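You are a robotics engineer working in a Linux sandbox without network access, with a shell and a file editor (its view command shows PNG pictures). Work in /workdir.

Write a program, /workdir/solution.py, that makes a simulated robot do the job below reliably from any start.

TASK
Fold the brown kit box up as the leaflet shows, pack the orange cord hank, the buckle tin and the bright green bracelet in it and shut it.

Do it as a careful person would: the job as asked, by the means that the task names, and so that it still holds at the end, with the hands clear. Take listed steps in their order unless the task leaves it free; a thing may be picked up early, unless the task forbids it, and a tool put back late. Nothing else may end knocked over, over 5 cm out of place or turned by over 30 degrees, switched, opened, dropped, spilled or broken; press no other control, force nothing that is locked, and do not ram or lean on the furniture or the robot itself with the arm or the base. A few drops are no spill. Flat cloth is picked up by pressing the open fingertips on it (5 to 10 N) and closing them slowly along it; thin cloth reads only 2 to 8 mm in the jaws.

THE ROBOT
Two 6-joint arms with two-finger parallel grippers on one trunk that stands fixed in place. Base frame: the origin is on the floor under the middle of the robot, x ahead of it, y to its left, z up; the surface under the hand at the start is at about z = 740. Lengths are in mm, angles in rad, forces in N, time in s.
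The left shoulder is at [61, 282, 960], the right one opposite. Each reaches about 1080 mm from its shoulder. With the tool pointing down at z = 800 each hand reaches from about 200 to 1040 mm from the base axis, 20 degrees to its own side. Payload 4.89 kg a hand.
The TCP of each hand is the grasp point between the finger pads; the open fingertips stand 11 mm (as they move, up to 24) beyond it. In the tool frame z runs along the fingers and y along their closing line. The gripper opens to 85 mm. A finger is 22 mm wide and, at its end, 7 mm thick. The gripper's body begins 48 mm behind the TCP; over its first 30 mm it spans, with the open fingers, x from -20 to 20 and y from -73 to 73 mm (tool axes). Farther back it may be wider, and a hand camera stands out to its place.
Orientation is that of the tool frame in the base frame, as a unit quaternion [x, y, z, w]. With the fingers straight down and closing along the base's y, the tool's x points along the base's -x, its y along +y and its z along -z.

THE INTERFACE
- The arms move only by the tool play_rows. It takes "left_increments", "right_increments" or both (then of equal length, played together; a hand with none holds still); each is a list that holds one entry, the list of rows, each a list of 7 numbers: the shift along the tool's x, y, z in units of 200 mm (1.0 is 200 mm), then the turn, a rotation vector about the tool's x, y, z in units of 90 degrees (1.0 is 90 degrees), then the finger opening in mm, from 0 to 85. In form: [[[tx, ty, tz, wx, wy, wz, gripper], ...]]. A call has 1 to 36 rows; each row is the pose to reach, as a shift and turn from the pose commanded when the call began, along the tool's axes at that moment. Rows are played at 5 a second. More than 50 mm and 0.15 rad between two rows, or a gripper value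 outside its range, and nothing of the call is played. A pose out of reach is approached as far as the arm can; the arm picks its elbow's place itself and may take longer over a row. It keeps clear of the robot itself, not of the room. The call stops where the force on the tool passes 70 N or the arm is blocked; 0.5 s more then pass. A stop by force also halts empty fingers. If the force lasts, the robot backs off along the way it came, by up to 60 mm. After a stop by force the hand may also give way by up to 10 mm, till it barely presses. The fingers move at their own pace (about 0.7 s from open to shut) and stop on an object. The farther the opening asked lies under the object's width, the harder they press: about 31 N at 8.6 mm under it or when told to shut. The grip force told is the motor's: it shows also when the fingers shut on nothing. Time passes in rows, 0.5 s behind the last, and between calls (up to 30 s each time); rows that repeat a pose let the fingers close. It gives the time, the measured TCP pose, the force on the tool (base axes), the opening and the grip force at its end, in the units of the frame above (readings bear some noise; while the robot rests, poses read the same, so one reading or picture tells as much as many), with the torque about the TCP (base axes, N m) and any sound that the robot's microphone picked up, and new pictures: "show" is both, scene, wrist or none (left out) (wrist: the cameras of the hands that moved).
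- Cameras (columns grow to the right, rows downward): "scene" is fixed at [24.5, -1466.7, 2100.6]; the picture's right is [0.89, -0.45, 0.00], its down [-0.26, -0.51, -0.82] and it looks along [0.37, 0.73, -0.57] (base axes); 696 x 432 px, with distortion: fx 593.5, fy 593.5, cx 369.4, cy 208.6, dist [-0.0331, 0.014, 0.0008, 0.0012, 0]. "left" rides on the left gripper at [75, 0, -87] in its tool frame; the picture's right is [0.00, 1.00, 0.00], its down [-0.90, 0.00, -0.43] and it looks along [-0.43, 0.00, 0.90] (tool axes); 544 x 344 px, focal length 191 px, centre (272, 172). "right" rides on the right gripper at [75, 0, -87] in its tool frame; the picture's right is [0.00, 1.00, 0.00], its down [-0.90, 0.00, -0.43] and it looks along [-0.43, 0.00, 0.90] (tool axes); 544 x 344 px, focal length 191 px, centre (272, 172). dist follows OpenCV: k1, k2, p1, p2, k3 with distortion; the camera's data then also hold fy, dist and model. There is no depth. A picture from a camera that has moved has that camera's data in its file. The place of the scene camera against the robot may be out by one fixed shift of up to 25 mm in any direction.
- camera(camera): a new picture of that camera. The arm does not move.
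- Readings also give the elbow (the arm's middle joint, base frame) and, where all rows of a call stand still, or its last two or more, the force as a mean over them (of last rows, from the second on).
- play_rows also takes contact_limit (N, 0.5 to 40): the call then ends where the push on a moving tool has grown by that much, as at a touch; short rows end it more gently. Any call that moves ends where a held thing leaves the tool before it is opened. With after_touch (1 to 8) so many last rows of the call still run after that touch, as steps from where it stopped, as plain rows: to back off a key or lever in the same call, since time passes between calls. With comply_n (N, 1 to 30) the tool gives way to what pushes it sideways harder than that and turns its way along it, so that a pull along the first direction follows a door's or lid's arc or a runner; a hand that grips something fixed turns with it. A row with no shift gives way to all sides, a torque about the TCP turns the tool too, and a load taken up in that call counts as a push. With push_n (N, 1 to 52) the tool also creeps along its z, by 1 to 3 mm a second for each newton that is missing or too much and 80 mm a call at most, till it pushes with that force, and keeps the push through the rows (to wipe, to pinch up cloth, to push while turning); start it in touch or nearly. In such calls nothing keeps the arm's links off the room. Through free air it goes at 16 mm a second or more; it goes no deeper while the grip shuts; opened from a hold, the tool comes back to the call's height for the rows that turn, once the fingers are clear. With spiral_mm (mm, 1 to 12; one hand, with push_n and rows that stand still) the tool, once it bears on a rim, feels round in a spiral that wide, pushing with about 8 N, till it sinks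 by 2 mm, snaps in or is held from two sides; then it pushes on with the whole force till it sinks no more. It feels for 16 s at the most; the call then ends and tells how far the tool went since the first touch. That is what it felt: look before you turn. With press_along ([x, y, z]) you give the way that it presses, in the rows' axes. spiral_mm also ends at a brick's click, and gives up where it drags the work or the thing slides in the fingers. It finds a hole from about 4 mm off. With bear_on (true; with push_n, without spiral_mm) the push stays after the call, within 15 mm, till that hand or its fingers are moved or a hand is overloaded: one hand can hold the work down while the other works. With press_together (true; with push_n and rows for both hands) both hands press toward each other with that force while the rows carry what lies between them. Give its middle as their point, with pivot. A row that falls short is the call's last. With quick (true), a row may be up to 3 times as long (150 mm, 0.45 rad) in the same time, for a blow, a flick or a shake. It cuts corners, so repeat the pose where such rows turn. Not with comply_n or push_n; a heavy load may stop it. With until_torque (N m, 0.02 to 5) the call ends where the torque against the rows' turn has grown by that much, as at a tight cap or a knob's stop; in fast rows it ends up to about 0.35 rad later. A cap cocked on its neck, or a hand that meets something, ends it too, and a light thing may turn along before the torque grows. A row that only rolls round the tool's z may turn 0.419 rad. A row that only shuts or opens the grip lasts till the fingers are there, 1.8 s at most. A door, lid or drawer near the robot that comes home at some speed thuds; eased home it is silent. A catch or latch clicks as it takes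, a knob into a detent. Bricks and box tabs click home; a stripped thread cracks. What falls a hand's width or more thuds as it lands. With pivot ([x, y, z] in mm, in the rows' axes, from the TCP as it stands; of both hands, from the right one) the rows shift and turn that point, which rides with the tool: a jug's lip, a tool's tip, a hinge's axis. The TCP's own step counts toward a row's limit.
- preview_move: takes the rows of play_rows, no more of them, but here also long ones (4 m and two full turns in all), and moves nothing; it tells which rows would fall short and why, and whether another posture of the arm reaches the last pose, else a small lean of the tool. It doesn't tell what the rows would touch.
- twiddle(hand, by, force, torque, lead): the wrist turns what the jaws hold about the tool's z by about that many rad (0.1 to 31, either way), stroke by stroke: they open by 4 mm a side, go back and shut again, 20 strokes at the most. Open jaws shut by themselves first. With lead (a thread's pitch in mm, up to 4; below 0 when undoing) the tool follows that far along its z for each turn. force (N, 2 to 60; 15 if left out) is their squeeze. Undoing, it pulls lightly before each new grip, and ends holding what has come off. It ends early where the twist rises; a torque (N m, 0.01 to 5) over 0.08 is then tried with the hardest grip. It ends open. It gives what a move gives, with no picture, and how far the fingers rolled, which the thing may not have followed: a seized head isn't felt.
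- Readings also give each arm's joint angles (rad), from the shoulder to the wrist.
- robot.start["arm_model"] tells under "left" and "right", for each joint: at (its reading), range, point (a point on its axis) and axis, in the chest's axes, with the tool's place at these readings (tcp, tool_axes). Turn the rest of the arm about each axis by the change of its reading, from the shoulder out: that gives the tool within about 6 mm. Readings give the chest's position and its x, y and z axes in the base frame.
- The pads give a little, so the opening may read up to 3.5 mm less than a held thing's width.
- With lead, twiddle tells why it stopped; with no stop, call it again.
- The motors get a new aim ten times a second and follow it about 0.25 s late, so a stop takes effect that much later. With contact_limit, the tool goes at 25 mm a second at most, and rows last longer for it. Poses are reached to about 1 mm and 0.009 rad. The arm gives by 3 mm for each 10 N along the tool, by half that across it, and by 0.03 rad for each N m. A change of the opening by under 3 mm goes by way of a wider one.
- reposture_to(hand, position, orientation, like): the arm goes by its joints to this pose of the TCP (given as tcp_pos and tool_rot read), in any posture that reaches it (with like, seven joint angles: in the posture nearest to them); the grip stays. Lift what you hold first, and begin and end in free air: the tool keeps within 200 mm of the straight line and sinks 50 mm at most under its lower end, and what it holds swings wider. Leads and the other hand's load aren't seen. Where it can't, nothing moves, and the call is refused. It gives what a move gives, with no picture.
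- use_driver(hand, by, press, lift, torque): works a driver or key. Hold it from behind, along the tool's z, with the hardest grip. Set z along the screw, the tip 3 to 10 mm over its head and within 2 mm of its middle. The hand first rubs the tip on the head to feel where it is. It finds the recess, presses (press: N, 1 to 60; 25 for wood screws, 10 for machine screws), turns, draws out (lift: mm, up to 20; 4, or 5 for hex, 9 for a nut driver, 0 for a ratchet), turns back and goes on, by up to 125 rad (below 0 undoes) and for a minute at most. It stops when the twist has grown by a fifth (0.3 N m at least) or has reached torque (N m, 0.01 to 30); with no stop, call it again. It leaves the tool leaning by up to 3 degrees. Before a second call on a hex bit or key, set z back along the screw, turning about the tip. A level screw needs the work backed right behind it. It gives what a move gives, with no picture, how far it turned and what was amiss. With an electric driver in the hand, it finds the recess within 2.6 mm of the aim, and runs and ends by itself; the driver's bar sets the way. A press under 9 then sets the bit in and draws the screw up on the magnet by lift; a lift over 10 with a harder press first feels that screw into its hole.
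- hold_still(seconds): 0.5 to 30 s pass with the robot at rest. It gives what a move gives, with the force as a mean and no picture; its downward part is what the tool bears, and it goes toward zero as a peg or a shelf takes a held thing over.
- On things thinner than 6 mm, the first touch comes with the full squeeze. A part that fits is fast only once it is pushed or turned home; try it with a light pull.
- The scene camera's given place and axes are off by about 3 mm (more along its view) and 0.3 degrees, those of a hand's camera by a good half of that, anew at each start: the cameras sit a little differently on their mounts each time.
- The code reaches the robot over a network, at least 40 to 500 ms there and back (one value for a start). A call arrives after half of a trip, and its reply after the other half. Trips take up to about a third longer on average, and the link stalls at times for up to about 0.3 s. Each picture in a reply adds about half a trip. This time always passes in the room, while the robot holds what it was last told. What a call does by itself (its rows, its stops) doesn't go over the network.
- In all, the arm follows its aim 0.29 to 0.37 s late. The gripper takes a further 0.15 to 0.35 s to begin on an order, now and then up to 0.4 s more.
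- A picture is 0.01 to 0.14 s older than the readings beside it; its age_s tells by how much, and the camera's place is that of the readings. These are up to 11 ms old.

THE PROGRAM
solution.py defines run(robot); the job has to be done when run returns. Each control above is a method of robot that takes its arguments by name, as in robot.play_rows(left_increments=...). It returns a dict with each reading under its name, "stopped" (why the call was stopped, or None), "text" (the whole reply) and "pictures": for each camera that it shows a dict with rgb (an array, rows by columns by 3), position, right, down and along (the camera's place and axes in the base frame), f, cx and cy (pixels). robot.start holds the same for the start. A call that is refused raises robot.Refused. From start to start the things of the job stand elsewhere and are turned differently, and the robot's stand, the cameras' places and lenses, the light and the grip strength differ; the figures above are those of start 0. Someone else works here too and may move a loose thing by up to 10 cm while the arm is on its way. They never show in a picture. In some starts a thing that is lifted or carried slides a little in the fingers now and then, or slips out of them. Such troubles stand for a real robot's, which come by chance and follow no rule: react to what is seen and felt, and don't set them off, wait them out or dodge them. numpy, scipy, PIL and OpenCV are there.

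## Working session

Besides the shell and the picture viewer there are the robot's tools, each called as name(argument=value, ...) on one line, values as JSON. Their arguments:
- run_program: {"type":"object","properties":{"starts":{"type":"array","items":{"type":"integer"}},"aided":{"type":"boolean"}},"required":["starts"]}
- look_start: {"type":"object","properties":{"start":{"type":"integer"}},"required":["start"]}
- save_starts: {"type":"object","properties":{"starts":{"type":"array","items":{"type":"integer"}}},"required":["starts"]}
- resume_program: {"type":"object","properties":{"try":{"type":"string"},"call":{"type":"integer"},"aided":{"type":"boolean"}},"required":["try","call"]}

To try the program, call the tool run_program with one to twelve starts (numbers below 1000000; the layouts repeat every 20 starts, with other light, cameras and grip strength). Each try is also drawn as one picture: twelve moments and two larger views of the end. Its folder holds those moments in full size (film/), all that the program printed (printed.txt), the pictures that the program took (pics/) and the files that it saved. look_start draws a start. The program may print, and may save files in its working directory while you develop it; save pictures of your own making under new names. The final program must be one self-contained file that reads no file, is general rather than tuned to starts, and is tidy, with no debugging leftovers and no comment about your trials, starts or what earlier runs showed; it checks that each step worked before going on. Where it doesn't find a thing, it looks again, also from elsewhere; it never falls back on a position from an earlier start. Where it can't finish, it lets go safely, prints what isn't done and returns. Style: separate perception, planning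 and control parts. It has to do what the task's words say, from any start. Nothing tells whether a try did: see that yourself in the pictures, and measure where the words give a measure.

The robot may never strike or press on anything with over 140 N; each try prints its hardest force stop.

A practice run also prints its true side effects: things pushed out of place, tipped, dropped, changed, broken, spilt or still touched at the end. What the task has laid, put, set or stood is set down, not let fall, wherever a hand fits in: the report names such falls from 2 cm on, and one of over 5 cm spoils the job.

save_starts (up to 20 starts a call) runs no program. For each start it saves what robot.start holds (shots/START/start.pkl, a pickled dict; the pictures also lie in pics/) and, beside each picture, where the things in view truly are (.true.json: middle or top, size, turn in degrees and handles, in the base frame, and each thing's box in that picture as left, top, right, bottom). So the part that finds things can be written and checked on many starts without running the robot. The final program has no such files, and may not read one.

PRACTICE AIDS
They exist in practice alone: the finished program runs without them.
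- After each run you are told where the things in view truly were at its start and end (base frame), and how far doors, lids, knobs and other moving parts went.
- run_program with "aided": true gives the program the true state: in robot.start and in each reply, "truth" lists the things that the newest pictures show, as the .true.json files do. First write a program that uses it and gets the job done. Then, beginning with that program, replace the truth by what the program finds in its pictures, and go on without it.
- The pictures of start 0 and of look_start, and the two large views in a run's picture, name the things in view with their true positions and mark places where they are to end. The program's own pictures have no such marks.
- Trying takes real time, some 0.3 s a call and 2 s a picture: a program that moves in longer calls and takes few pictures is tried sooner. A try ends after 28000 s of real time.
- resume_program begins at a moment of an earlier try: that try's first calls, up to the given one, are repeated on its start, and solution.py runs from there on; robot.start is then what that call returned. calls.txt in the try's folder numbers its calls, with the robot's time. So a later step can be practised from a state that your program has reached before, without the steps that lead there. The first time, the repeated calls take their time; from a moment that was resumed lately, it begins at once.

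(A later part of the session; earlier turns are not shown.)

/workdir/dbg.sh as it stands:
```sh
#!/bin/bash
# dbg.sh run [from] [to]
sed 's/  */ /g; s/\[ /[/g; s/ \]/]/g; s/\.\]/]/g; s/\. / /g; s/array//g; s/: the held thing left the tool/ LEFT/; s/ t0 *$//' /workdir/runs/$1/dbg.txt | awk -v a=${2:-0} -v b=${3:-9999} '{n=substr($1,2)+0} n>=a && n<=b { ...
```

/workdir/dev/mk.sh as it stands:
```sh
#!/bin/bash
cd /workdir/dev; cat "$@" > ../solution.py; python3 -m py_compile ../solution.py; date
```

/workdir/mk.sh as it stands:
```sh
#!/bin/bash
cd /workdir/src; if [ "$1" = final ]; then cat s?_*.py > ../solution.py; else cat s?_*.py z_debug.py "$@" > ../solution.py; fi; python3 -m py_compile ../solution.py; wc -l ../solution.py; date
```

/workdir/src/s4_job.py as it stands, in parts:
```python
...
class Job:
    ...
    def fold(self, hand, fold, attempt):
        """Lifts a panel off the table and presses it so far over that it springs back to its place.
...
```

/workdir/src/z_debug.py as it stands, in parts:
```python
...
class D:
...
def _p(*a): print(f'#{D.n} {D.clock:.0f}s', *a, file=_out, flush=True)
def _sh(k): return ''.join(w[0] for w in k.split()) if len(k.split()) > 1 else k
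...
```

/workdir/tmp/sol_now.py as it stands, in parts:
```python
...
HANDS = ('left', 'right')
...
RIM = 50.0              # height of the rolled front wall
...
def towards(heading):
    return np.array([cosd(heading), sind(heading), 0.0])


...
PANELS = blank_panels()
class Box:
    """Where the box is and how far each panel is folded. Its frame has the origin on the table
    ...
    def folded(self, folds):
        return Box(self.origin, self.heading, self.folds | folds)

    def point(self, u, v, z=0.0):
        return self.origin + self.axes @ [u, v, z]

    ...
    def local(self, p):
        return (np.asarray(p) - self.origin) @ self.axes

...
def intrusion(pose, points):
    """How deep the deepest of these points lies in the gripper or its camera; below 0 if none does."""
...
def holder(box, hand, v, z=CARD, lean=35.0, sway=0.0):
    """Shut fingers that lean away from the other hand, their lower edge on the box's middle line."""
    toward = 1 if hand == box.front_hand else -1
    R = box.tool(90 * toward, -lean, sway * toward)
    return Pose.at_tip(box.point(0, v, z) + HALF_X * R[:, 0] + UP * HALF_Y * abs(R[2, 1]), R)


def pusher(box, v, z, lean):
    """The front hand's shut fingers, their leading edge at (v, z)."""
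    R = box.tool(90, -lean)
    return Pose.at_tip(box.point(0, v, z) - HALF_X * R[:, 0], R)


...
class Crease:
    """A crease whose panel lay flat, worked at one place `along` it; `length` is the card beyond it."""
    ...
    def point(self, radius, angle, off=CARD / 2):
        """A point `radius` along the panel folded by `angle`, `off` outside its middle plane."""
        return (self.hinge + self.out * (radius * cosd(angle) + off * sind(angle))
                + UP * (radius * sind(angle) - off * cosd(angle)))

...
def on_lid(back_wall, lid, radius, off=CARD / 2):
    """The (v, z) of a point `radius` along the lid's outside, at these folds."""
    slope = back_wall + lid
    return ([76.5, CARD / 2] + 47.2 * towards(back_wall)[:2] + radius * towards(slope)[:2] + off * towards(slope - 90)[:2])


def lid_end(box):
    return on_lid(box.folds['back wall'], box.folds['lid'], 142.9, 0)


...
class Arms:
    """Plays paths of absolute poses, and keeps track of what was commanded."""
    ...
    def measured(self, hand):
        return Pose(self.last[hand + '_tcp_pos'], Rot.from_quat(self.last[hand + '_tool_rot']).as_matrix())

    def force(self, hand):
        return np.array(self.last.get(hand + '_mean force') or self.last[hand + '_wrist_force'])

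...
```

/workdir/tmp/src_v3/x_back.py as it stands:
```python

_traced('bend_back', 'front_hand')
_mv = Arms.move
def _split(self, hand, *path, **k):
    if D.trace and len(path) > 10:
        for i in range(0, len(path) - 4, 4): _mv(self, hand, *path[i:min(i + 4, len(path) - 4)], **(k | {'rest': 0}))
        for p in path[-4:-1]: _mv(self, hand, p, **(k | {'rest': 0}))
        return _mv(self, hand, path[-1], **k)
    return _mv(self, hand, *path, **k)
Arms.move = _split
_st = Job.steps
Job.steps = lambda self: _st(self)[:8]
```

View /workdir/tmp/m.png

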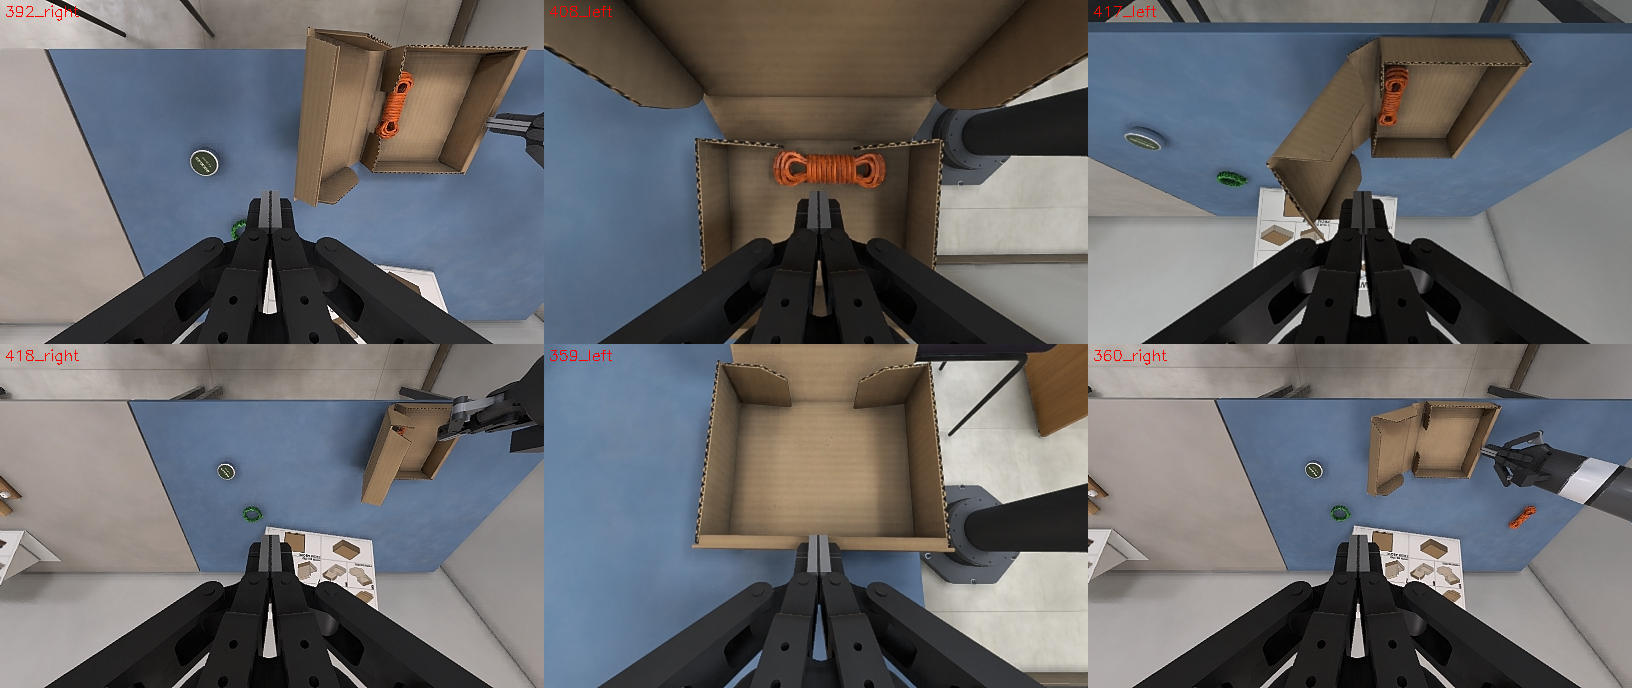

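```bash
cd /workdir && cat src/s3_control.py && cat src/x_miss.py src/x_back.py && ./dbg.sh 073_start108 230 270
```

```text
# ======================================================================================
# Control: moving the arms
# ======================================================================================

class Stopped(Setback):
    """A move that ended early: the tool met something, or lost what it carried."""


class Arms:
    """Plays paths of absolute poses, and keeps track of what was commanded."""
    ROWS = 36

    def __init__(self, robot):
        self.robot, self.clicks = robot, 0
        self.last = robot.hold_still(seconds=0.5)
        self.aim = {hand: self.measured(hand).gripping(np.clip(self.width(hand), 0, 85)) for hand in HANDS}

    def measured(self, hand):
        return Pose(self.last[hand + '_tcp_pos'], Rot.from_quat(self.last[hand + '_tool_rot']).as_matrix())

    def force(self, hand):
        return np.array(self.last.get(hand + '_mean force') or self.last[hand + '_wrist_force'])

    def width(self, hand):
        return self.last[hand + '_gripper_width']

    def _read(self, reply):
        self.last = reply
        self.clicks += reply['text'].count('click')

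    def wait(self, seconds):
        self._read(self.robot.hold_still(seconds=seconds))

    def _rows(self, hand, path, step, turn):
        rows, a = [], self.aim[hand]
        for b in path:
            if abs(b.grip - a.grip) < 3:        # so small a change would go by way of a wider opening
                b = b.gripping(a.grip)
            spin = Rot.from_matrix(a.R.T @ b.R).as_rotvec()
            count = max(1, int(np.ceil(max(np.linalg.norm(b.p - a.p) / step, np.linalg.norm(spin) / turn) - 1e-6)))
            rows += [Pose(a.p + (b.p - a.p) * part, a.R @ Rot.from_rotvec(spin * part).as_matrix(), b.grip)
                     for part in np.linspace(0, 1, count + 1)[1:]]
            a = b
        return rows

    def _send(self, rows, **options):
        for hand, poses in rows.items():
            a = self.aim[hand]
            options[hand + '_increments'] = [[
                [*(a.R.T @ (b.p - a.p) / 200).tolist(),
                 *(Rot.from_matrix(a.R.T @ b.R).as_rotvec() / (np.pi / 2)).tolist(), b.grip] for b in poses]]
        self._read(self.robot.play_rows(**options))
        stopped = self.last['stopped']
        if stopped:
            self.wait(0.8)
        for hand in HANDS:
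            aim, now = rows[hand][-1] if hand in rows else self.aim[hand], self.measured(hand)
            fell_short = np.linalg.norm(now.p - aim.p) > 6 + 1.5 * GIVE * np.linalg.norm(self.force(hand))
            self.aim[hand] = now.gripping(aim.grip) if stopped or fell_short else aim
        return stopped

    def play(self, paths, step=40.0, turn=0.14, rest=0, touch=None, carrying=False):
        """Moves each hand in `paths` through its poses, by `step` mm and `turn` rad a row at most,
        and stays for `rest` rows. Returns whether a touch of `touch` N ended it. Card that slips
        past the fingers stops a call too; unless something is being carried, the move goes on."""
        rows = {hand: self._rows(hand, path, step, turn) for hand, path in paths.items()}
        count = max(map(len, rows.values())) + rest
        rows = {hand: poses + poses[-1:] * (count - len(poses)) for hand, poses in rows.items()}
        idle = {hand: self.aim[hand] for hand in HANDS if hand not in rows}
        options = {'contact_limit': touch} if touch else {}
        for _ in range(count // self.ROWS + 12):
            stopped = self._send({hand: poses[:self.ROWS] for hand, poses in rows.items()}, **options)
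            if stopped and (carrying or 'left the tool' not in stopped):
                if idle:
                    self._send({hand: self._rows(hand, [pose, pose], 25.0, 0.14) for hand, pose in idle.items()})
                if touch and 'as was asked' in stopped:
                    return True
                raise Stopped(stopped)
            row = re.search(r'row (\d+)', stopped or '')
            done = max(1, int(row.group(1)) - 1) if row else 1 if stopped else self.ROWS
            rows = {hand: poses[done:] or (poses[-1:] if stopped else []) for hand, poses in rows.items()}
            count = max(map(len, rows.values()))
            if not count:
                return False
            if stopped:
                rows.update({hand: [pose] * count for hand, pose in idle.items()})
            bridges = {hand: self._rows(hand, poses[:1], 25.0 if hand in idle else min(45.0, 2 * step), 0.14)
                       for hand, poses in rows.items()}
            longest = max(map(len, bridges.values()))
            rows = {hand: bridge + bridge[-1:] * (longest - len(bridge)) + rows[hand][1:] for hand, bridge in bridges.items()}
        raise Stopped('the move was stopped again and again')

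    def move(self, hand, *path, **options):
        return self.play({hand: path}, **options)

    def grip(self, hand, opening, rest=4):
        self.move(hand, self.aim[hand].gripping(opening), rest=rest)

    def bear(self, hands, force):
        """Shifts the hands until each presses straight down with this force."""
        for _ in range(2):
            errors = {hand: self.force(hand) - UP * force for hand in hands}
            if max(map(np.linalg.norm, errors.values())) < 3:
                break
            self.play({hand: [self.aim[hand].moved(np.clip(0.85 * GIVE * error, -6, 6))]
                       for hand, error in errors.items()}, step=4, rest=2)

    def press(self, poses, force):
        """From just above, presses the fingers on what lies at these poses."""
        self.play({hand: [pose.moved(UP * 3), pressing(pose, force)] for hand, pose in poses.items()}, step=4, rest=2)

    @staticmethod
    def _roll(hand, pose):
        """The heading back along the arm (the middle of the wrist's range), and the camera's from it."""
        reach = pose.p[:2] - 150 * pose.R[:2, 2] - [60, 420 * SIDE[hand]]
        back = heading_of(reach) + 180 + SIDE[hand] * np.degrees(np.arcsin(min(1, 130 / np.linalg.norm(reach))))
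        upright = Rot.align_vectors([-UP], [pose.R[:, 2]])[0].apply(pose.R[:, 0])
        return back, wrap(heading_of(upright) - back)

    def _route(self, hand, goal, height):
        a = self.aim[hand].moved(UP * max(0.0, height - self.aim[hand].tip[2]))
        b = goal.moved(UP * max(0.0, height - goal.tip[2]))
        (back_a, roll_a), (back_b, roll_b) = self._roll(hand, a), self._roll(hand, b)
        if abs(roll_a - roll_b) < 150:
            return [a, b, goal]
        heading = back_a + wrap(back_b - back_a) / 2 + (roll_a + roll_b) / 2
        return [a, Pose.at_tip((a.tip + b.tip) / 2, tool_axes(heading), goal.grip), b, goal]

    def travel(self, goals, height):
        """Through free air: up till the fingertips are at `height`, across while turning the way
        that the wrist allows, and down."""
        self.play({hand: self._route(hand, goal, height) for hand, goal in goals.items()})
        self.trim(goals, 2.0)

    def trim(self, goals, within):
        """Makes up for what the hands have missed these poses by, also for the moves that follow."""
        missed = {hand: [goal] for hand, goal in goals.items() if np.linalg.norm(self.measured(hand).p - goal.p) > within}
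        if missed:
            self.aim.update({hand: self.measured(hand).gripping(goals[hand].grip) for hand in missed})
            self.play(missed)




_fold = Job.fold
_ALL = [f.name for f in SIDES + LID_FOLDS]
def _f(j, hand, fold, attempt):
    if attempt: return _fold(j, hand, fold, attempt)
    mode = (_ALL.index(fold.name) + int(j.robot.start['truth'][0]['centre'][0])) % 4
    _p('-- inject', fold.name, mode)
    if mode == 3: return _fold(j, hand, fold._replace(over=fold.over - 35), 0)
    mv = j.arms.move
    def move(h, *path, **k):
        if (mode == 0 and len(path) == 8 and not k) or (mode == 1 and k.get('step') == 8):
            if mode == 0: mv(h, j.arms.aim[h].moved(j.arms.aim[h].R[:, 0] * 15))
            raise Stopped('injected')
        if mode == 2 and len(path) == 8 and not k:
            mv(h, *path[:3]); mv(h, j.arms.aim[h].moved(j.arms.aim[h].R[:, 0] * 20)); raise Stopped('injected')
        return mv(h, *path, **k)
    j.arms.move = move
    try: _fold(j, hand, fold, attempt)
    finally: del j.arms.move
Job.fold = _f
_steps = Job.steps
Job.steps = lambda j: _steps(j)[:9] + _steps(j)[12:13]


def _state(j, tag):
    seen = {}
    for cam in ('left', 'right', 'scene'):
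        j.robot.camera(camera=cam); seen.update(D.now)
        if all(k in seen for k in ('back wall', 'lid', 'lid flap', 'box')): break
    b = j.box; s = tag
    for h in HANDS:
        m = j.arms.measured(h); s += f" {'F' if h == b.front_hand else 'B'}{np.round(b.local(m.tip)[1:])} f{np.round((b.axes.T @ j.arms.force(h))[1:])}" + (f' w{j.arms.width(h):.1f}' if h == b.back_hand else '')
    s += ' | ' + ' '.join(f"{_sh(k)}={seen[k]['now']:.0f}" for k in ('back wall', 'lid', 'lid flap') if k in seen)
    if 'box' in seen: s += f" box{b.local(seen['box']['centre'])[1:]} t{seen['box']['tilt']}"
    _p('--', s)
_bb = Job.raise_back
def _bend(j):
    mv = j.arms.move
    def move(hand, *path, **k):
        if hand != j.box.back_hand or len(path) in (1, 2, 4, 6): return mv(hand, *path, **k)
        if len(path) > 2 and k.get('step', 40) < 20:
            n = 16 if len(path) > 10 else 2
            for i in range(0, len(path), n):
                last = i + n >= len(path)
                r = mv(hand, *path[i:i + n], **(k if last else {**k, 'rest': 0})); _state(j, f'{len(path)}.{i}{"T" if r else ""}')
                if r: return r
            return r
        r = mv(hand, *path, **k); _state(j, f'{len(path)}'); return r
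    j.arms.move = move
    try: _bb(j)
    finally: del j.arms.move
Job.raise_back = _bend
_steps = Job.steps
Job.steps = lambda j: _steps(j)[:9] + _steps(j)[12:13]
#238  box l [676 -4.2] 88.0 q0.96 err[-2 -0.3] 0.0 t0 fw:93 |iw=89 lbe=96 llw=96 ls=91 rbe=93 rlw=98 rs=92 wt=90
#238  -- inject flap 0
#243  !! fold injected
#246  box l [678.9 -1.6] 88.5 q0.61 err[0.8 2.5] 0.5 t0 flap:26 |iw=89 lbe=96 llw=96 ls=91 rbe=93 rlw=98 rs=92 wt=90
#252  box l [678.8 -2.6] 88.5 q0.59 err[0.8 1.4] 0.5 t0 flap:20 |iw=89 lbe=96 llw=96 ls=91 rbe=93 rlw=98 rs=92 wt=90
#257  >> row 2 (left hand): the force on the tool passed its limit at 92 N (the readings are from after the stop)
#259  !! fold stopped in row 2 (left hand): the force on the tool passed its limit at 92 N (the readings are from after the stop); the commanded pose is now the measured one
#263  box l [677.2 -12.6] 87.6 q0.74 err[0.4 -4.6] -0.4 t0 flap:51 |iw=89 lbe=96 llw=96 ls=91 lf=56 rbe=93 rlw=98 rs=92 wt=90
#269  box lr [675 -9.1] 87.6 q0.62 err[-0.9 -1.1] -0.4
```

```bash
cd /workdir && sed -n 251,261p runs/073_start108/calls.txt; cat > src/x_appr.py <<'EOF'

# dev: the lid approach traced pose by pose
def _state(j, tag):
    seen = {}
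    for cam in (j.box.front_hand, 'scene'):
        j.robot.camera(camera=cam); seen.update(D.now)
        if all(k in seen for k in ('back wall', 'lid', 'box')): break
    b = j.box; s = tag
    for h in HANDS:
        m = j.arms.measured(h); s += f" {'F' if h == b.front_hand else 'B'}{np.round(b.local(m.tip)[1:])} f{np.round((b.axes.T @ j.arms.force(h))[1:])}"
    s += ' | ' + ' '.join(f"{_sh(k)}={seen[k]['now']:.0f}" for k in ('back wall', 'lid', 'lid flap') if k in seen)
    if 'box' in seen: s += f" box{b.local(seen['box']['centre'])[1:]} t{seen['box']['tilt']}"
    _p('--', s)
_tuck = Job.tuck
def _tuck1(j):
    hold = j.hold_rim; mv = j.arms.move; n = [0]
    def hold_rim():
        hold(); _state(j, 'held'); j.arms.move = move
    def move(hand, *path, **k):
        n[0] += 1
        if n[0] > 4: return mv(hand, *path, **k)
        if hand != j.box.back_hand:
            r = mv(hand, *path, **k); _state(j, 'front'); return r
        for i, p in enumerate(path):
            r = mv(hand, p, **(k if i == len(path) - 1 else {**k, 'rest': 0})); _state(j, f'{n[0]}.{i}')
        return r
    j.hold_rim = hold_rim
    try: _tuck(j)
    finally: del j.arms.move; j.hold_rim = hold
Job.tuck = _tuck1
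_wait = Arms.wait
_fold = Job.fold
def _fold1(j, hand, fold, attempt):
    mv = j.arms.move; fs = []
    def move(h, *path, **k):
        r = mv(h, *path, **k)
        if k.get('rest') == 1: fs.append(round(float(np.linalg.norm(j.arms.force(h)))))
        return r
    j.arms.move = move
    try: _fold(j, hand, fold, attempt)
    finally: del j.arms.move; _p('-- forces', fold.name, fs)
Job.fold = _fold1
_steps = Job.steps
Job.steps = lambda j: _steps(j)[:9] + _steps(j)[12:13]
EOF
./mk.sh x_appr.py
```

```text
251 650.1 s play_rows
252 650.5 s camera
253 655.0 s play_rows
254 656.2 s play_rows
255 661.2 s play_rows
256 662.5 s play_rows
257 663.7 s play_rows
258 665.5 s hold_still
259 666.9 s play_rows
260 669.2 s play_rows
261 673.0 s play_rows
1840 ../solution.py
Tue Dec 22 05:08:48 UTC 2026
```

run_program(starts=[126,120], aided=true)

```text
start 126: the program ran to its end; ended at 780 s after 343 calls; force stops 0; side effects: none; picture: runs/074_start126/film.png
truly, at the start (base frame, mm): brown kit box middle [831.0, 86.0, 741.0], turned 176.0 degrees; orange cord hank middle [970.0, 308.0, 750.0], turned -16.0 degrees; brown kit box inside top [831.0, 84.0, 743.0], turned 176.0 degrees; buckle tin middle [751.0, -286.0, 749.0], turned -148.0 degrees; bright green bracelet middle [924.0, -295.0, 749.0], turned 74.0 degrees; brown kit box right front ear middle [729.0, 196.0, 741.0], turned to -0.0 degrees (shut 90.0, open 0.0); brown kit box inner wall middle [843.0, 239.0, 741.0], turned to 0.0 degrees (shut 90.0, open 0.0); brown kit box wall top middle [841.0, 212.0, 741.0], turned to -0.0 degrees (shut 90.0, open 0.0); brown kit box front wall middle [839.0, 186.0, 741.0], turned to -0.0 degrees (shut 90.0, open 0.0); brown kit box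 lid flap middle [809.0, -199.0, 741.0], turned to 0.0 degrees (shut 90.0, open 0.0); brown kit box right side middle [721.0, 94.0, 741.0], turned to 0.0 degrees (shut 90.0, open 0.0); brown kit box right lid wing middle [716.0, -104.0, 741.0], turned to 0.0 degrees (shut 90.0, open 0.0); brown kit box left front ear middle [949.0, 179.0, 741.0], turned to -0.0 degrees (shut 90.0, open 0.0); brown kit box lid middle [816.0, -109.0, 741.0], turned to 0.0 degrees (shut 90.0, open 0.0); brown kit box right back ear middle [714.0, -5.0, 741.0], turned to 0.0 degrees (shut 90.0, open 0.0); brown kit box left side middle [941.0, 77.0, 741.0], turned to 0.0 degrees (shut 90.0, open 0.0)
truly, at the end (base frame, mm): brown kit box inside top [672.0, 9.0, 743.0], turned -180.0 degrees; buckle tin middle [757.0, -359.0, 749.0], turned -148.0 degrees; bright green bracelet middle [924.0, -295.0, 749.0], turned 74.0 degrees; brown kit box wall top middle [672.0, 84.0, 788.0], turned to 90.6 degrees (shut 90.0, open 0.0)
truly, parts that move: brown kit box right front ear turns from 90 (shut) to 0 (open) degrees: -0 at the start, -58.1 to 162.4 on the way, 89.6 at the end; brown kit box inner wall turns from 90 (shut) to 0 (open) degrees: 0 at the start, 0 to 108.9 on the way, 88.5 at the end; brown kit box wall top turns from 90 (shut) to 0 (open) degrees: -0 at the start, -0 to 97.8 on the way, 90.6 at the end; brown kit box front wall turns from 90 (shut) to 0 (open) degrees: -0 at the start, -0 to 90.5 on the way, 89.4 at the end; brown kit box lid flap turns from 90 (shut) to 0 (open) degrees: 0 at the start, 0 to 113 on the way, 86 at the end; brown kit box right side turns from 90 (shut) to 0 (open) degrees: 0 at the start, -0.4 to 154.5 on the way, 91.2 at the end; brown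 kit box right lid wing turns from 90 (shut) to 0 (open) degrees: 0 at the start, -1.2 to 159.3 on the way, 93.6 at the end; brown kit box left front ear turns from 90 (shut) to 0 (open) degrees: -0 at the start, -68 to 162.9 on the way, 89.6 at the end
The box is folded, packed and shut.

start 120: the program ran to its end; ended at 848 s after 303 calls; force stops 0; side effects: none; picture: runs/074_start120/film.png
truly, at the start (base frame, mm): brown kit box middle [821.0, 51.0, 741.0], turned -10.0 degrees; orange cord hank middle [889.0, 453.0, 750.0], turned -51.0 degrees; brown kit box inside top [821.0, 52.0, 743.0], turned -10.0 degrees; buckle tin middle [809.0, -230.0, 749.0], turned 167.0 degrees; bright green bracelet middle [942.0, -225.0, 749.0], turned -32.0 degrees; brown kit box left lid wing middle [756.0, 263.0, 741.0], turned to 0.0 degrees (shut 90.0, open 0.0); brown kit box left back ear middle [729.0, 167.0, 741.0], turned to 0.0 degrees (shut 90.0, open 0.0); brown kit box lid middle [854.0, 243.0, 741.0], turned to 0.0 degrees (shut 90.0, open 0.0); brown kit box lid flap middle [869.0, 332.0, 741.0], turned to 0.0 degrees (shut 90.0, open 0.0); brown kit box back wall middle [838.0, 150.0, 741.0], turned to -0.0 degrees (shut 90.0, open 0.0); brown kit box left side middle [712.0, 69.0, 741.0], turned to 0.0 degrees (shut 90.0, open 0.0); brown kit box inner wall middle [795.0, -101.0, 741.0], turned to 0.0 degrees (shut 90.0, open 0.0); brown kit box wall top middle [799.0, -75.0, 741.0], turned to -0.0 degrees (shut 90.0, open 0.0); brown kit box right lid wing middle [953.0, 229.0, 741.0], turned to 0.0 degrees (shut 90.0, open 0.0); brown kit box front wall middle [804.0, -48.0, 741.0], turned to -0.0 degrees (shut 90.0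, open 0.0); brown kit box left front ear middle [695.0, -32.0, 741.0], turned to -0.0 degrees (shut 90.0, open 0.0)
truly, at the end (base frame, mm): brown kit box inside top [675.0, -7.0, 743.0], turned 0.0 degrees; buckle tin middle [809.0, -230.0, 749.0], turned 167.0 degrees; bright green bracelet middle [942.0, -225.0, 749.0], turned -32.0 degrees; brown kit box wall top middle [674.0, -83.0, 789.0], turned to 89.9 degrees (shut 90.0, open 0.0)
truly, parts that move: brown kit box left lid wing turns from 90 (shut) to 0 (open) degrees: 0 at the start, -0.4 to 160.1 on the way, 94.6 at the end; brown kit box left back ear turns from 90 (shut) to 0 (open) degrees: 0 at the start, -56.4 to 165.4 on the way, 89.4 at the end; brown kit box lid turns from 90 (shut) to 0 (open) degrees: 0 at the start, -0.2 to 93.7 on the way, 93.7 at the end; brown kit box lid flap turns from 90 (shut) to 0 (open) degrees: 0 at the start, 0 to 116.5 on the way, 85.9 at the end; brown kit box back wall turns from 90 (shut) to 0 (open) degrees: -0 at the start, -0.7 to 90.7 on the way, 87.4 at the end; brown kit box left side turns from 90 (shut) to 0 (open) degrees: 0 at the start, -0.4 to 153.9 on the way, 90.3 at the end; brown kit box inner wall turns from 90 (shut) to 0 (open) degrees: 0 at the start, 0 to 108.6 on the way, 89.3 at the end; brown kit box wall top turns from 90 (shut) to 0 (open) degrees: -0 at the start, -0 to 97.9 on the way, 89.9 at the end
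The box is folded, packed and shut.
```

```bash
cd /workdir && ./dbg.sh 074_start126 | grep -E -- '--|>>|!!|bw:' ; echo; ./dbg.sh 074_start120 | grep -E -- '--|>>|!!|bw:'
```

```text
#86  -- forces near side [15, 21]
#102  -- forces far side [9, 17, 18]
#135  >> row 9 (left hand) LEFT
#164  >> heard: click, click
#188  -- forces near wing [4]
#204  -- forces far wing [5, 5, 4]
#220  -- forces flap [5, 4, 4]
#248  box lr [671.7 0.1] -89.7 q0.92 err[0.7 -0.1] 0.3 t0 bw:43 lid:8 |bw=43 fw=90 iw=88 lbe=94 lfe=90 ls=90 lid=6 rbe=92 rfe=90 rs=91 wt=91
#295  -- held F[-68 55] f[-0 28] B[241 220] f[0 -0] | lid=6 lf=61 box[1.3 2.2] t1
#300  -- 1.0 F[-69 55] f[-0 28] B[275 89] f[0 -0] | lid=6 lf=61 box[1.3 3.2] t1
#302  -- 1.1 F[-68 55] f[-0 28] B[234 76] f[0 0] | bw=42 lid=6 lf=61 box[1.3 3.2] t1
#304  -- 2.0 F[-69 54] f[-1 28] B[206 103] f[-1 -1] | bw=49 lid=6 lf=61 box[1.3 3.2] t1
#306  -- 2.1 F[-69 54] f[-2 28] B[171 121] f[0 -0] | bw=60 lid=8 lf=61 box[1.3 3.2] t2
#308  -- 2.2 F[-69 54] f[-1 28] B[133 99] f[0 1] | bw=69 lid=10 lf=61 box[1.3 3.2] t1
#310  -- 2.3 F[-69 54] f[-1 28] B[97 62] f[1 0] | bw=82 lid=10 box[1.3 3.2] t1
#312  -- 3.0 F[-70 54] f[-4 28] B[67 61] f[4 2] | bw=91 lid=22 box[1.3 5.2] t3
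#314  -- 3.1 F[-70 54] f[-3 28] B[55 57] f[3 1] | bw=91 lid=37 lf=61 box[1.3 5.2] t3
#316  -- 3.2 F[-70 54] f[-3 27] B[51 54] f[3 1] | bw=91 lid=48 lf=61 box[1.3 4.2] t2
#318  -- front F[-104 28] f[-0 0] B[50 53] f[0 2] | bw=91 lid=38 box[-13.7 1.2]
#326  >> row 4 (right hand) LEFT

#66  -- forces near side [16, 21]
#80  -- forces far side [9, 18, 16]
#104  >> row 4 (right hand) LEFT
#122  >> row 19 (right hand) LEFT
#124  >> row 1 (right hand) LEFT
#127  >> row 4 (right hand) LEFT
#135  >> heard: click, click
#163  -- forces near wing [5, 5]
#175  -- forces far wing [4, 3]
#188  -- forces flap [5, 5, 2, 3]
#213  box lr [674.2 -2.4] 90.1 q0.90 err[0.2 0.6] 0.1 t0 bw:43 lid:9 |bw=44 fw=90 iw=89 lbe=94 lfe=90 ls=90 lid=7 rbe=95 rfe=90 rs=91 wt=90
#260  -- held B[240 219] f[-0 0] F[-66 56] f[1 28] | lid=7 lf=60 box[1.2 2.3] t1
#264  -- 1.0 B[275 87] f[-0 -1] F[-66 56] f[1 28] | lid=7 lf=60 box[1.2 2.3] t1
#266  -- 1.1 B[234 73] f[0 0] F[-66 56] f[0 29] | bw=42 lid=7 lf=60 box[1.2 2.3]
#268  -- 2.0 B[206 102] f[1 0] F[-66 56] f[0 28] | bw=49 lid=7 lf=60 box[1.2 3.3] t1
#270  -- 2.1 B[171 118] f[1 -1] F[-66 56] f[0 27] | bw=60 lid=8 lf=60 box[1.2 3.3] t1
#272  -- 2.2 B[133 99] f[2 -0] F[-66 56] f[-2 28] | bw=69 lid=10 lf=60 box[1.2 3.3] t1
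#274  -- 2.3 B[97 60] f[1 1] F[-66 56] f[0 30] | bw=83 lid=11 box[1.2 2.3] t1
#276  -- 3.0 B[66 59] f[3 1] F[-67 56] f[-3 28] | bw=91 lid=23 box[0.2 5.3] t3
#278  -- 3.1 B[54 56] f[4 2] F[-67 56] f[-1 28] | bw=91 lid=38 lf=60 box[0.2 4.3] t2
#280  -- 3.2 B[51 52] f[3 1] F[-66 56] f[-1 28] | bw=91 lid=48 lf=60 box[0.2 3.3] t1
#282  -- front B[50 51] f[0 1] F[-104 28] f[1 -0] | bw=91 lid=37 box[-15.8 1.3]
#291  >> row 5 (left hand) LEFT
```

```bash
cd /workdir && grep -n "^RIM\|^CARD\|^HALF" src/s0_geometry.py; cat > src/x_appr.py <<'EOF'

# dev: the hand-over traced
def _state(j, tag):
    seen = {}
    for cam in (j.box.front_hand, 'scene'):
        j.robot.camera(camera=cam); seen.update(D.now)
        if all(k in seen for k in ('back wall', 'lid', 'box')): break
    b = j.box; s = tag
    for h in HANDS:
        m = j.arms.measured(h); s += f" {'F' if h == b.front_hand else 'B'}{np.round(b.local(m.tip)[1:])} f{np.round((b.axes.T @ j.arms.force(h))[1:], 1)}"
    s += ' | ' + ' '.join(f"{_sh(k)}={seen[k]['now']:.0f}" for k in ('back wall', 'lid', 'lid flap') if k in seen)
    if 'box' in seen: s += f" box{b.local(seen['box']['centre'])[1:]} t{seen['box']['tilt']}"
    _p('--', s)
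_tuck = Job.tuck
def _tuck1(j):
    hold = j.hold_rim; mv = j.arms.move; n = [0]
    def hold_rim():
        hold(); _state(j, 'held'); j.arms.move = move
    def move(hand, *path, **k):
        n[0] += 1
        if n[0] == 4:
            mv(hand, path[0], step=5, rest=3); _state(j, 'released')
            r = mv(hand, *path[1:], **k); _state(j, 'front'); return r
        r = mv(hand, *path, **k)
        if 4 < n[0] < 8: _state(j, f'{n[0]}')
        return r
    j.hold_rim = hold_rim
    try: _tuck(j)
    finally: del j.arms.move; j.hold_rim = hold
Job.tuck = _tuck1
_steps = Job.steps
Job.steps = lambda j: _steps(j)[:9] + _steps(j)[12:13]
EOF
./mk.sh x_appr.py
```

```text
28:HALF_X = 11.0           # half the width of a finger
29:HALF_Y = 7.0            # half the thickness of the shut fingertips
31:CARD = 3.0              # thickness of the card
32:RIM = 50.0              # height of the rolled front wall
1828 ../solution.py
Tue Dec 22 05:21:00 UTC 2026
```

run_program(starts=[126,120], aided=true)

```text
start 126: the program ran to its end; ended at 799 s after 356 calls; force stops 0; side effects: none; picture: runs/075_start126/film.png
truly, at the start (base frame, mm): brown kit box middle [831.0, 86.0, 741.0], turned 176.0 degrees; orange cord hank middle [970.0, 308.0, 750.0], turned -16.0 degrees; brown kit box inside top [831.0, 84.0, 743.0], turned 176.0 degrees; buckle tin middle [751.0, -286.0, 749.0], turned -148.0 degrees; bright green bracelet middle [924.0, -295.0, 749.0], turned 74.0 degrees; brown kit box right front ear middle [729.0, 196.0, 741.0], turned to -0.0 degrees (shut 90.0, open 0.0); brown kit box inner wall middle [843.0, 239.0, 741.0], turned to 0.0 degrees (shut 90.0, open 0.0); brown kit box wall top middle [841.0, 212.0, 741.0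], turned to -0.0 degrees (shut 90.0, open 0.0); brown kit box front wall middle [839.0, 186.0, 741.0], turned to -0.0 degrees (shut 90.0, open 0.0); brown kit box lid flap middle [809.0, -199.0, 741.0], turned to 0.0 degrees (shut 90.0, open 0.0); brown kit box right side middle [721.0, 94.0, 741.0], turned to 0.0 degrees (shut 90.0, open 0.0); brown kit box right lid wing middle [716.0, -104.0, 741.0], turned to 0.0 degrees (shut 90.0, open 0.0); brown kit box left front ear middle [949.0, 179.0, 741.0], turned to -0.0 degrees (shut 90.0, open 0.0); brown kit box lid middle [816.0, -109.0, 741.0], turned to 0.0 degrees (shut 90.0, open 0.0); brown kit box right back ear middle [714.0, -5.0, 741.0], turned to 0.0 degrees (shut 90.0, open 0.0); brown kit box left side middle [941.0, 77.0, 741.0], turned to 0.0 degrees (shut 90.0, open 0.0)
truly, at the end (base frame, mm): brown kit box inside top [664.0, -4.0, 743.0], turned -179.0 degrees; buckle tin middle [757.0, -360.0, 749.0], turned -148.0 degrees; bright green bracelet middle [924.0, -295.0, 749.0], turned 74.0 degrees; brown kit box wall top middle [663.0, 72.0, 789.0], turned to 90.1 degrees (shut 90.0, open 0.0)
truly, parts that move: brown kit box right front ear turns from 90 (shut) to 0 (open) degrees: -0 at the start, -59.4 to 162.3 on the way, 89.6 at the end; brown kit box inner wall turns from 90 (shut) to 0 (open) degrees: 0 at the start, 0 to 108.8 on the way, 89 at the end; brown kit box wall top turns from 90 (shut) to 0 (open) degrees: -0 at the start, -0 to 97.4 on the way, 90.1 at the end; brown kit box front wall turns from 90 (shut) to 0 (open) degrees: -0 at the start, -0 to 90.8 on the way, 89.4 at the end; brown kit box lid flap turns from 90 (shut) to 0 (open) degrees: 0 at the start, 0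 to 109.7 on the way, 85.8 at the end; brown kit box right side turns from 90 (shut) to 0 (open) degrees: 0 at the start, -1.6 to 154.8 on the way, 91.2 at the end; brown kit box right lid wing turns from 90 (shut) to 0 (open) degrees: 0 at the start, -2.3 to 159.3 on the way, 93.9 at the end; brown kit box left front ear turns from 90 (shut) to 0 (open) degrees: -0 at the start, -68.1 to 164.8 on the way, 89.6 at the end
The box is folded, packed and shut.

start 120: the program ran to its end; ended at 825 s after 300 calls; force stops 0; side effects: none; picture: runs/075_start120/film.png
truly, at the start (base frame, mm): brown kit box middle [821.0, 51.0, 741.0], turned -10.0 degrees; orange cord hank middle [889.0, 453.0, 750.0], turned -51.0 degrees; brown kit box inside top [821.0, 52.0, 743.0], turned -10.0 degrees; buckle tin middle [809.0, -230.0, 749.0], turned 167.0 degrees; bright green bracelet middle [942.0, -225.0, 749.0], turned -32.0 degrees; brown kit box left lid wing middle [756.0, 263.0, 741.0], turned to 0.0 degrees (shut 90.0, open 0.0); brown kit box left back ear middle [729.0, 167.0, 741.0], turned to 0.0 degrees (shut 90.0, open 0.0); brown kit box lid middle [854.0, 243.0, 741.0], turned to 0.0 degrees (shut 90.0, open 0.0); brown kit box lid flap middle [869.0, 332.0, 741.0], turned to 0.0 degrees (shut 90.0, open 0.0); brown kit box back wall middle [838.0, 150.0, 741.0], turned to -0.0 degrees (shut 90.0, open 0.0); brown kit box left side middle [712.0, 69.0, 741.0], turned to 0.0 degrees (shut 90.0, open 0.0); brown kit box inner wall middle [795.0, -101.0, 741.0], turned to 0.0 degrees (shut 90.0, open 0.0); brown kit box wall top middle [799.0, -75.0, 741.0], turned to -0.0 degrees (shut 90.0, open 0.0); brown kit box right lid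 wing middle [953.0, 229.0, 741.0], turned to 0.0 degrees (shut 90.0, open 0.0); brown kit box front wall middle [804.0, -48.0, 741.0], turned to -0.0 degrees (shut 90.0, open 0.0); brown kit box left front ear middle [695.0, -32.0, 741.0], turned to -0.0 degrees (shut 90.0, open 0.0)
truly, at the end (base frame, mm): brown kit box inside top [677.0, -10.0, 743.0], turned -1.0 degrees; buckle tin middle [809.0, -230.0, 749.0], turned 167.0 degrees; bright green bracelet middle [942.0, -225.0, 749.0], turned -32.0 degrees; brown kit box wall top middle [676.0, -85.0, 789.0], turned to 90.0 degrees (shut 90.0, open 0.0)
truly, parts that move: brown kit box left lid wing turns from 90 (shut) to 0 (open) degrees: 0 at the start, -0.3 to 160.3 on the way, 93.2 at the end; brown kit box left back ear turns from 90 (shut) to 0 (open) degrees: 0 at the start, -59.2 to 165.2 on the way, 89.5 at the end; brown kit box lid turns from 90 (shut) to 0 (open) degrees: 0 at the start, -0.3 to 93.7 on the way, 93.7 at the end; brown kit box lid flap turns from 90 (shut) to 0 (open) degrees: 0 at the start, 0 to 112.1 on the way, 86 at the end; brown kit box back wall turns from 90 (shut) to 0 (open) degrees: -0 at the start, -0.9 to 90.7 on the way, 87.4 at the end; brown kit box left side turns from 90 (shut) to 0 (open) degrees: 0 at the start, -0.1 to 154.8 on the way, 91.3 at the end; brown kit box inner wall turns from 90 (shut) to 0 (open) degrees: 0 at the start, 0 to 108.8 on the way, 89.2 at the end; brown kit box wall top turns from 90 (shut) to 0 (open) degrees: -0 at the start, -0 to 97.6 on the way, 90 at the end
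The box is folded, packed and shut.
```

```bash
cd /workdir && for r in 075_start126 075_start120; do ./dbg.sh $r | grep -E -- '--|!!|bw:|end'; echo; done
```

```text
#283  box lr [662.4 -7.8] -89.5 q0.91 err[-0.6 0.8] 0.5 t0 bw:45 lid:8 |bw=43 fw=90 iw=89 lbe=93 lfe=90 ls=91 lid=10 rbe=94 rfe=90 rs=91 wt=90
#317  -- held F[-64 56] f[-0 28.9] B[241 218] f[-0.3 0] | lid=10 lf=57 box[1.4 2.4]
#324  -- released F[-65 59] f[-0.1 0.1] B[52 51] f[0.4 1.6] | bw=91 lid=39 lf=57 box[-11.6 1.4]
#326  -- front F[-102 27] f[0.2 -0.3] B[52 51] f[0.7 0.7] | bw=91 lid=37 box[-13.6 1.4]
#329  -- 5 F[-89 27] f[-2.8 -0.2] B[51 51] f[2.8 0.8] | bw=91 lid=47 lf=57 box[-1.6 1.4]
#331  -- 6 F[-89 26] f[-1.5 0.6] B[42 47] f[1.6 1.2] | bw=91 lid=69 lf=57 box[-1.6 1.4]
#333  -- 7 F[-72 53] f[-2.8 -0] B[42 50] f[2.1 7.1] | bw=86 lid=71 lf=104 box[-3.6 1.4]
#356  end wt=90 cpu 12

#220  box lr [677.6 -3.2] 89.9 q0.86 err[-0.4 0.8] -0.1 t0 bw:42 lid:15 |bw=42 fw=90 iw=89 lbe=95 lfe=90 ls=91 lid=15 rbe=93 rfe=90 rs=91 wt=90
#266  -- held B[241 220] f[0 0.2] F[-66 56] f[-0.4 28.3] | lid=15 lf=58 box[0.4 2.3]
#272  -- released B[50 52] f[0.5 1.9] F[-66 60] f[0.1 0.2] | bw=91 lid=43 lf=58 box[-9.6 1.3]
#274  -- front B[50 52] f[0.1 2] F[-105 27] f[-0.3 0] | bw=91 lid=42 box[-9.6 1.3]
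#277  -- 5 B[50 51] f[1.5 0.6] F[-88 26] f[-3.8 0.3] | bw=91 lid=48 lf=58 box[-1.6 1.3]
#279  -- 6 B[42 47] f[2.8 0.9] F[-88 25] f[-2.1 0.1] | bw=91 lid=70 lf=58 box[-0.6 1.3]
#281  -- 7 B[42 49] f[2.3 5.5] F[-71 53] f[-2.5 -0.2] | bw=89 lid=69 lf=109 box[-3.6 1.3]
#300  end wt=90 cpu 11
```

```bash
cd /workdir && ./dbg.sh 075_start126 60 283 | cut -c1-150 | head -70; cp solution.py tmp/sol_now.py; ./mk.sh final; cp solution.py tmp/sol_now.py; cat > dev/hand.py <<'EOF'
import sys; sys.path.insert(0,'/workdir/tmp')
from sol_now import *
box=Box([678,0,740],90)
base={n:90 for n in PANELS if n!='floor'}
def pts(lid,flap):
    b=box.folded(base|{'back wall':91,'lid':lid,'flap':flap})
    end=lid_end(b); L=Crease(box,'flap').length
    tip=end+L*towards(91+lid+flap)[:2]
    P=[end+(tip-end)*t for t in np.linspace(0,1,10)]+[on_lid(91,lid,r) for r in np.linspace(60,143,10)]
    return np.array([box.point(u,*p) for p in P for u in (0,20,40)]),end,tip
for lid in (48,51,55,58,62,66):
  for flap in (50,60,68):
    P,end,tip=pts(lid,flap)
    print(lid,flap,end.round(),tip.round(),[round(intrusion(p,P)) for p in (holder(box,'right',-75,RIM),holder(box,'right',-72,RIM),holder(box,'right',-72,RIM+4),pusher(box,-92,70,35),pusher(box,-95,34,35),pusher(box,-78,32,35))])
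EOF
python3 dev/hand.py
```

```text
#63  box l [831.9 86.2] -94.4 q0.98 err[0.9 -0.3] -0.4
#65  felt 739.63
#71  box lr [702.9 10.9] -91.2 q0.96 err[-0.1 -0.9] -0.2
#74  box l [706.2 13.2] -91.1 q0.55 err[3.2 -3.2] -0.1
#76  felt 739.58
#82  box lr [674.9 -3.2] -89.9 q0.94 err[-1 -0.8] 0.1
#93  box lrlrlr [677.3 -2.1] -90.0 q0.55 err[1.3 -1.9] 0.0
#93  calib [676.1 -2.7 739.6] -89.82 [-1.5 -1.6 5.7 -0.4 0.4 -0.9] [0.9 -0.1 3.3 0.1 0.2 -1.4]
#98  box lr [676 -3.1] -89.8 q0.95 err[0 -0.9] 0.2
#103  box r [676.2 -2.6] -89.8 q0.98 err[0.2 -1.4] 0.2
#115  box r [678 -2.4] -89.4 q0.97 err[0 -0.6] 0.6 t0 ns:92 |rbe=-31 rfe=-31 rs=91
#128  box r [676.3 -3.1] -90.4 q0.86 err[1.3 0.1] -0.4 t0 fs:92 |lbe=-36 lfe=-36 ls=92 rbe=-31 rfe=-31 rs=91
#132  >> row 11 (right hand) LEFT
#136  ear fbe 95 | lbe=94 lfe=-35 ls=91 rbe=-31 rfe=-31 rs=91
#140  >> row 8 (right hand) LEFT
#144  ear nbe 95 | lbe=94 lfe=-35 ls=91 rbe=94 rfe=-31 rs=89
#150  box lr [672.3 -1.9] -90.2 q0.84 err[0.3 -1.1] -0.2
#155  box l [672.7 -2.4] -90.1 q0.91 err[0.7 -0.6] -0.1
#158  >> row 10 (left hand) LEFT
#162  ear ffe 90 | lbe=94 lfe=94 ls=90 rbe=94 rfe=-31 rs=89
#166  >> row 9 (left hand) LEFT
#170  ear nfe 100 | lbe=94 lfe=94 ls=90 rbe=94 rfe=94 rs=92
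#173  box l [672.5 -4.1] -89.8 q0.86 err[0.5 -0.9] 0.2
#184  >> row 19 (left hand) LEFT
#186  >> row 1 (left hand) LEFT
#201  >> heard: click, click
#205  box l [673.1 -3.8] -90.2 q0.80 err[2.1 -0.2] -0.2
#210  box lr [666.7 -6] -90.1 q0.96 err[0.7 0] -0.1
#215  box r [666.3 -5.4] -89.9 q0.87 err[0.3 -0.6] 0.1
#228  box r [665.2 -5.2] -89.1 q0.86 err[0.2 -0.8] -0.1 t0 nw:96 |iw=89 lbe=94 ls=91 rbe=94 rlw=94 rs=91 wt=90
#244  box r [664.1 -5.5] -89.6 q0.99 err[0.1 -0.5] 0.4 t0 fw:92 |iw=89 lbe=94 llw=94 ls=91 rbe=94 rlw=94 rs=91 wt=90
#257  box r [665.3 -3.3] -89.8 q0.91 err[1.3 -1.6] 0.2 t0 flap:55 |iw=89 lbe=93 llw=94 ls=91 lf=57 rbe=94 rlw=94 rs=91 wt=90
#263  box lr [663.8 -4.3] -89.7 q0.78 err[0.8 -0.7] 0.3
#267  box r [664.9 -4.4] -90.0 q0.88 err[1.9 -0.6] 0.0
#283  box lr [662.4 -7.8] -89.5 q0.91 err[-0.6 0.8] 0.5 t0 bw:45 lid:8 |bw=43 fw=90 iw=89 lbe=93 lfe=90 ls=91 lid=10 rbe=94 rfe=90 rs=91 wt=90
1711 ../solution.py
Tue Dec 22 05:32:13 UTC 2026
48 50 [-32. 142.] [-71. 136.] [-22, -19, -17, -51, -23, -12]
48 60 [-32. 142.] [-69. 130.] [-19, -17, -14, -53, -29, -18]
48 68 [-32. 142.] [-67. 125.] [-18, -16, -13, -52, -35, -23]
51 50 [-37. 137.] [-75. 128.] [-14, -11, -9, -47, -27, -15]
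51 60 [-37. 137.] [-73. 122.] [-12, -9, -7, -45, -33, -22]
51 68 [-37. 137.] [-71. 117.] [-11, -8, -6, -44, -39, -27]
55 50 [-43. 129.] [-81. 118.] [-3, -1, 2, -37, -33, -21]
55 60 [-43. 129.] [-78. 111.] [-2, 1, 3, -35, -39, -28]
55 68 [-43. 129.] [-75. 107.] [-1, 1, 4, -35, -45, -33]
58 50 [-47. 122.] [-84. 109.] [4, 7, 9, -29, -37, -26]
58 60 [-47. 122.] [-81. 103.] [6, 8, 10, -28, -42, -29]
58 68 [-47. 122.] [-78.  99.] [-3, -1, 2, -28, -48, -29]
62 50 [-52. 114.] [-88.  98.] [14, 16, 19, -20, -34, -21]
62 60 [-52. 114.] [-85.  92.] [6, 8, 11, -19, -42, -20]
62 68 [-52. 114.] [-81.  88.] [6, 8, 10, -19, -42, -20]
66 50 [-56. 105.] [-91.  87.] [10, 10, 10, -10, -33, -12]
66 60 [-56. 105.] [-87.  81.] [10, 9, 10, -10, -33, -11]
66 68 [-56. 105.] [-84.  77.] [10, 10, 10, -11, -34, -21]
```

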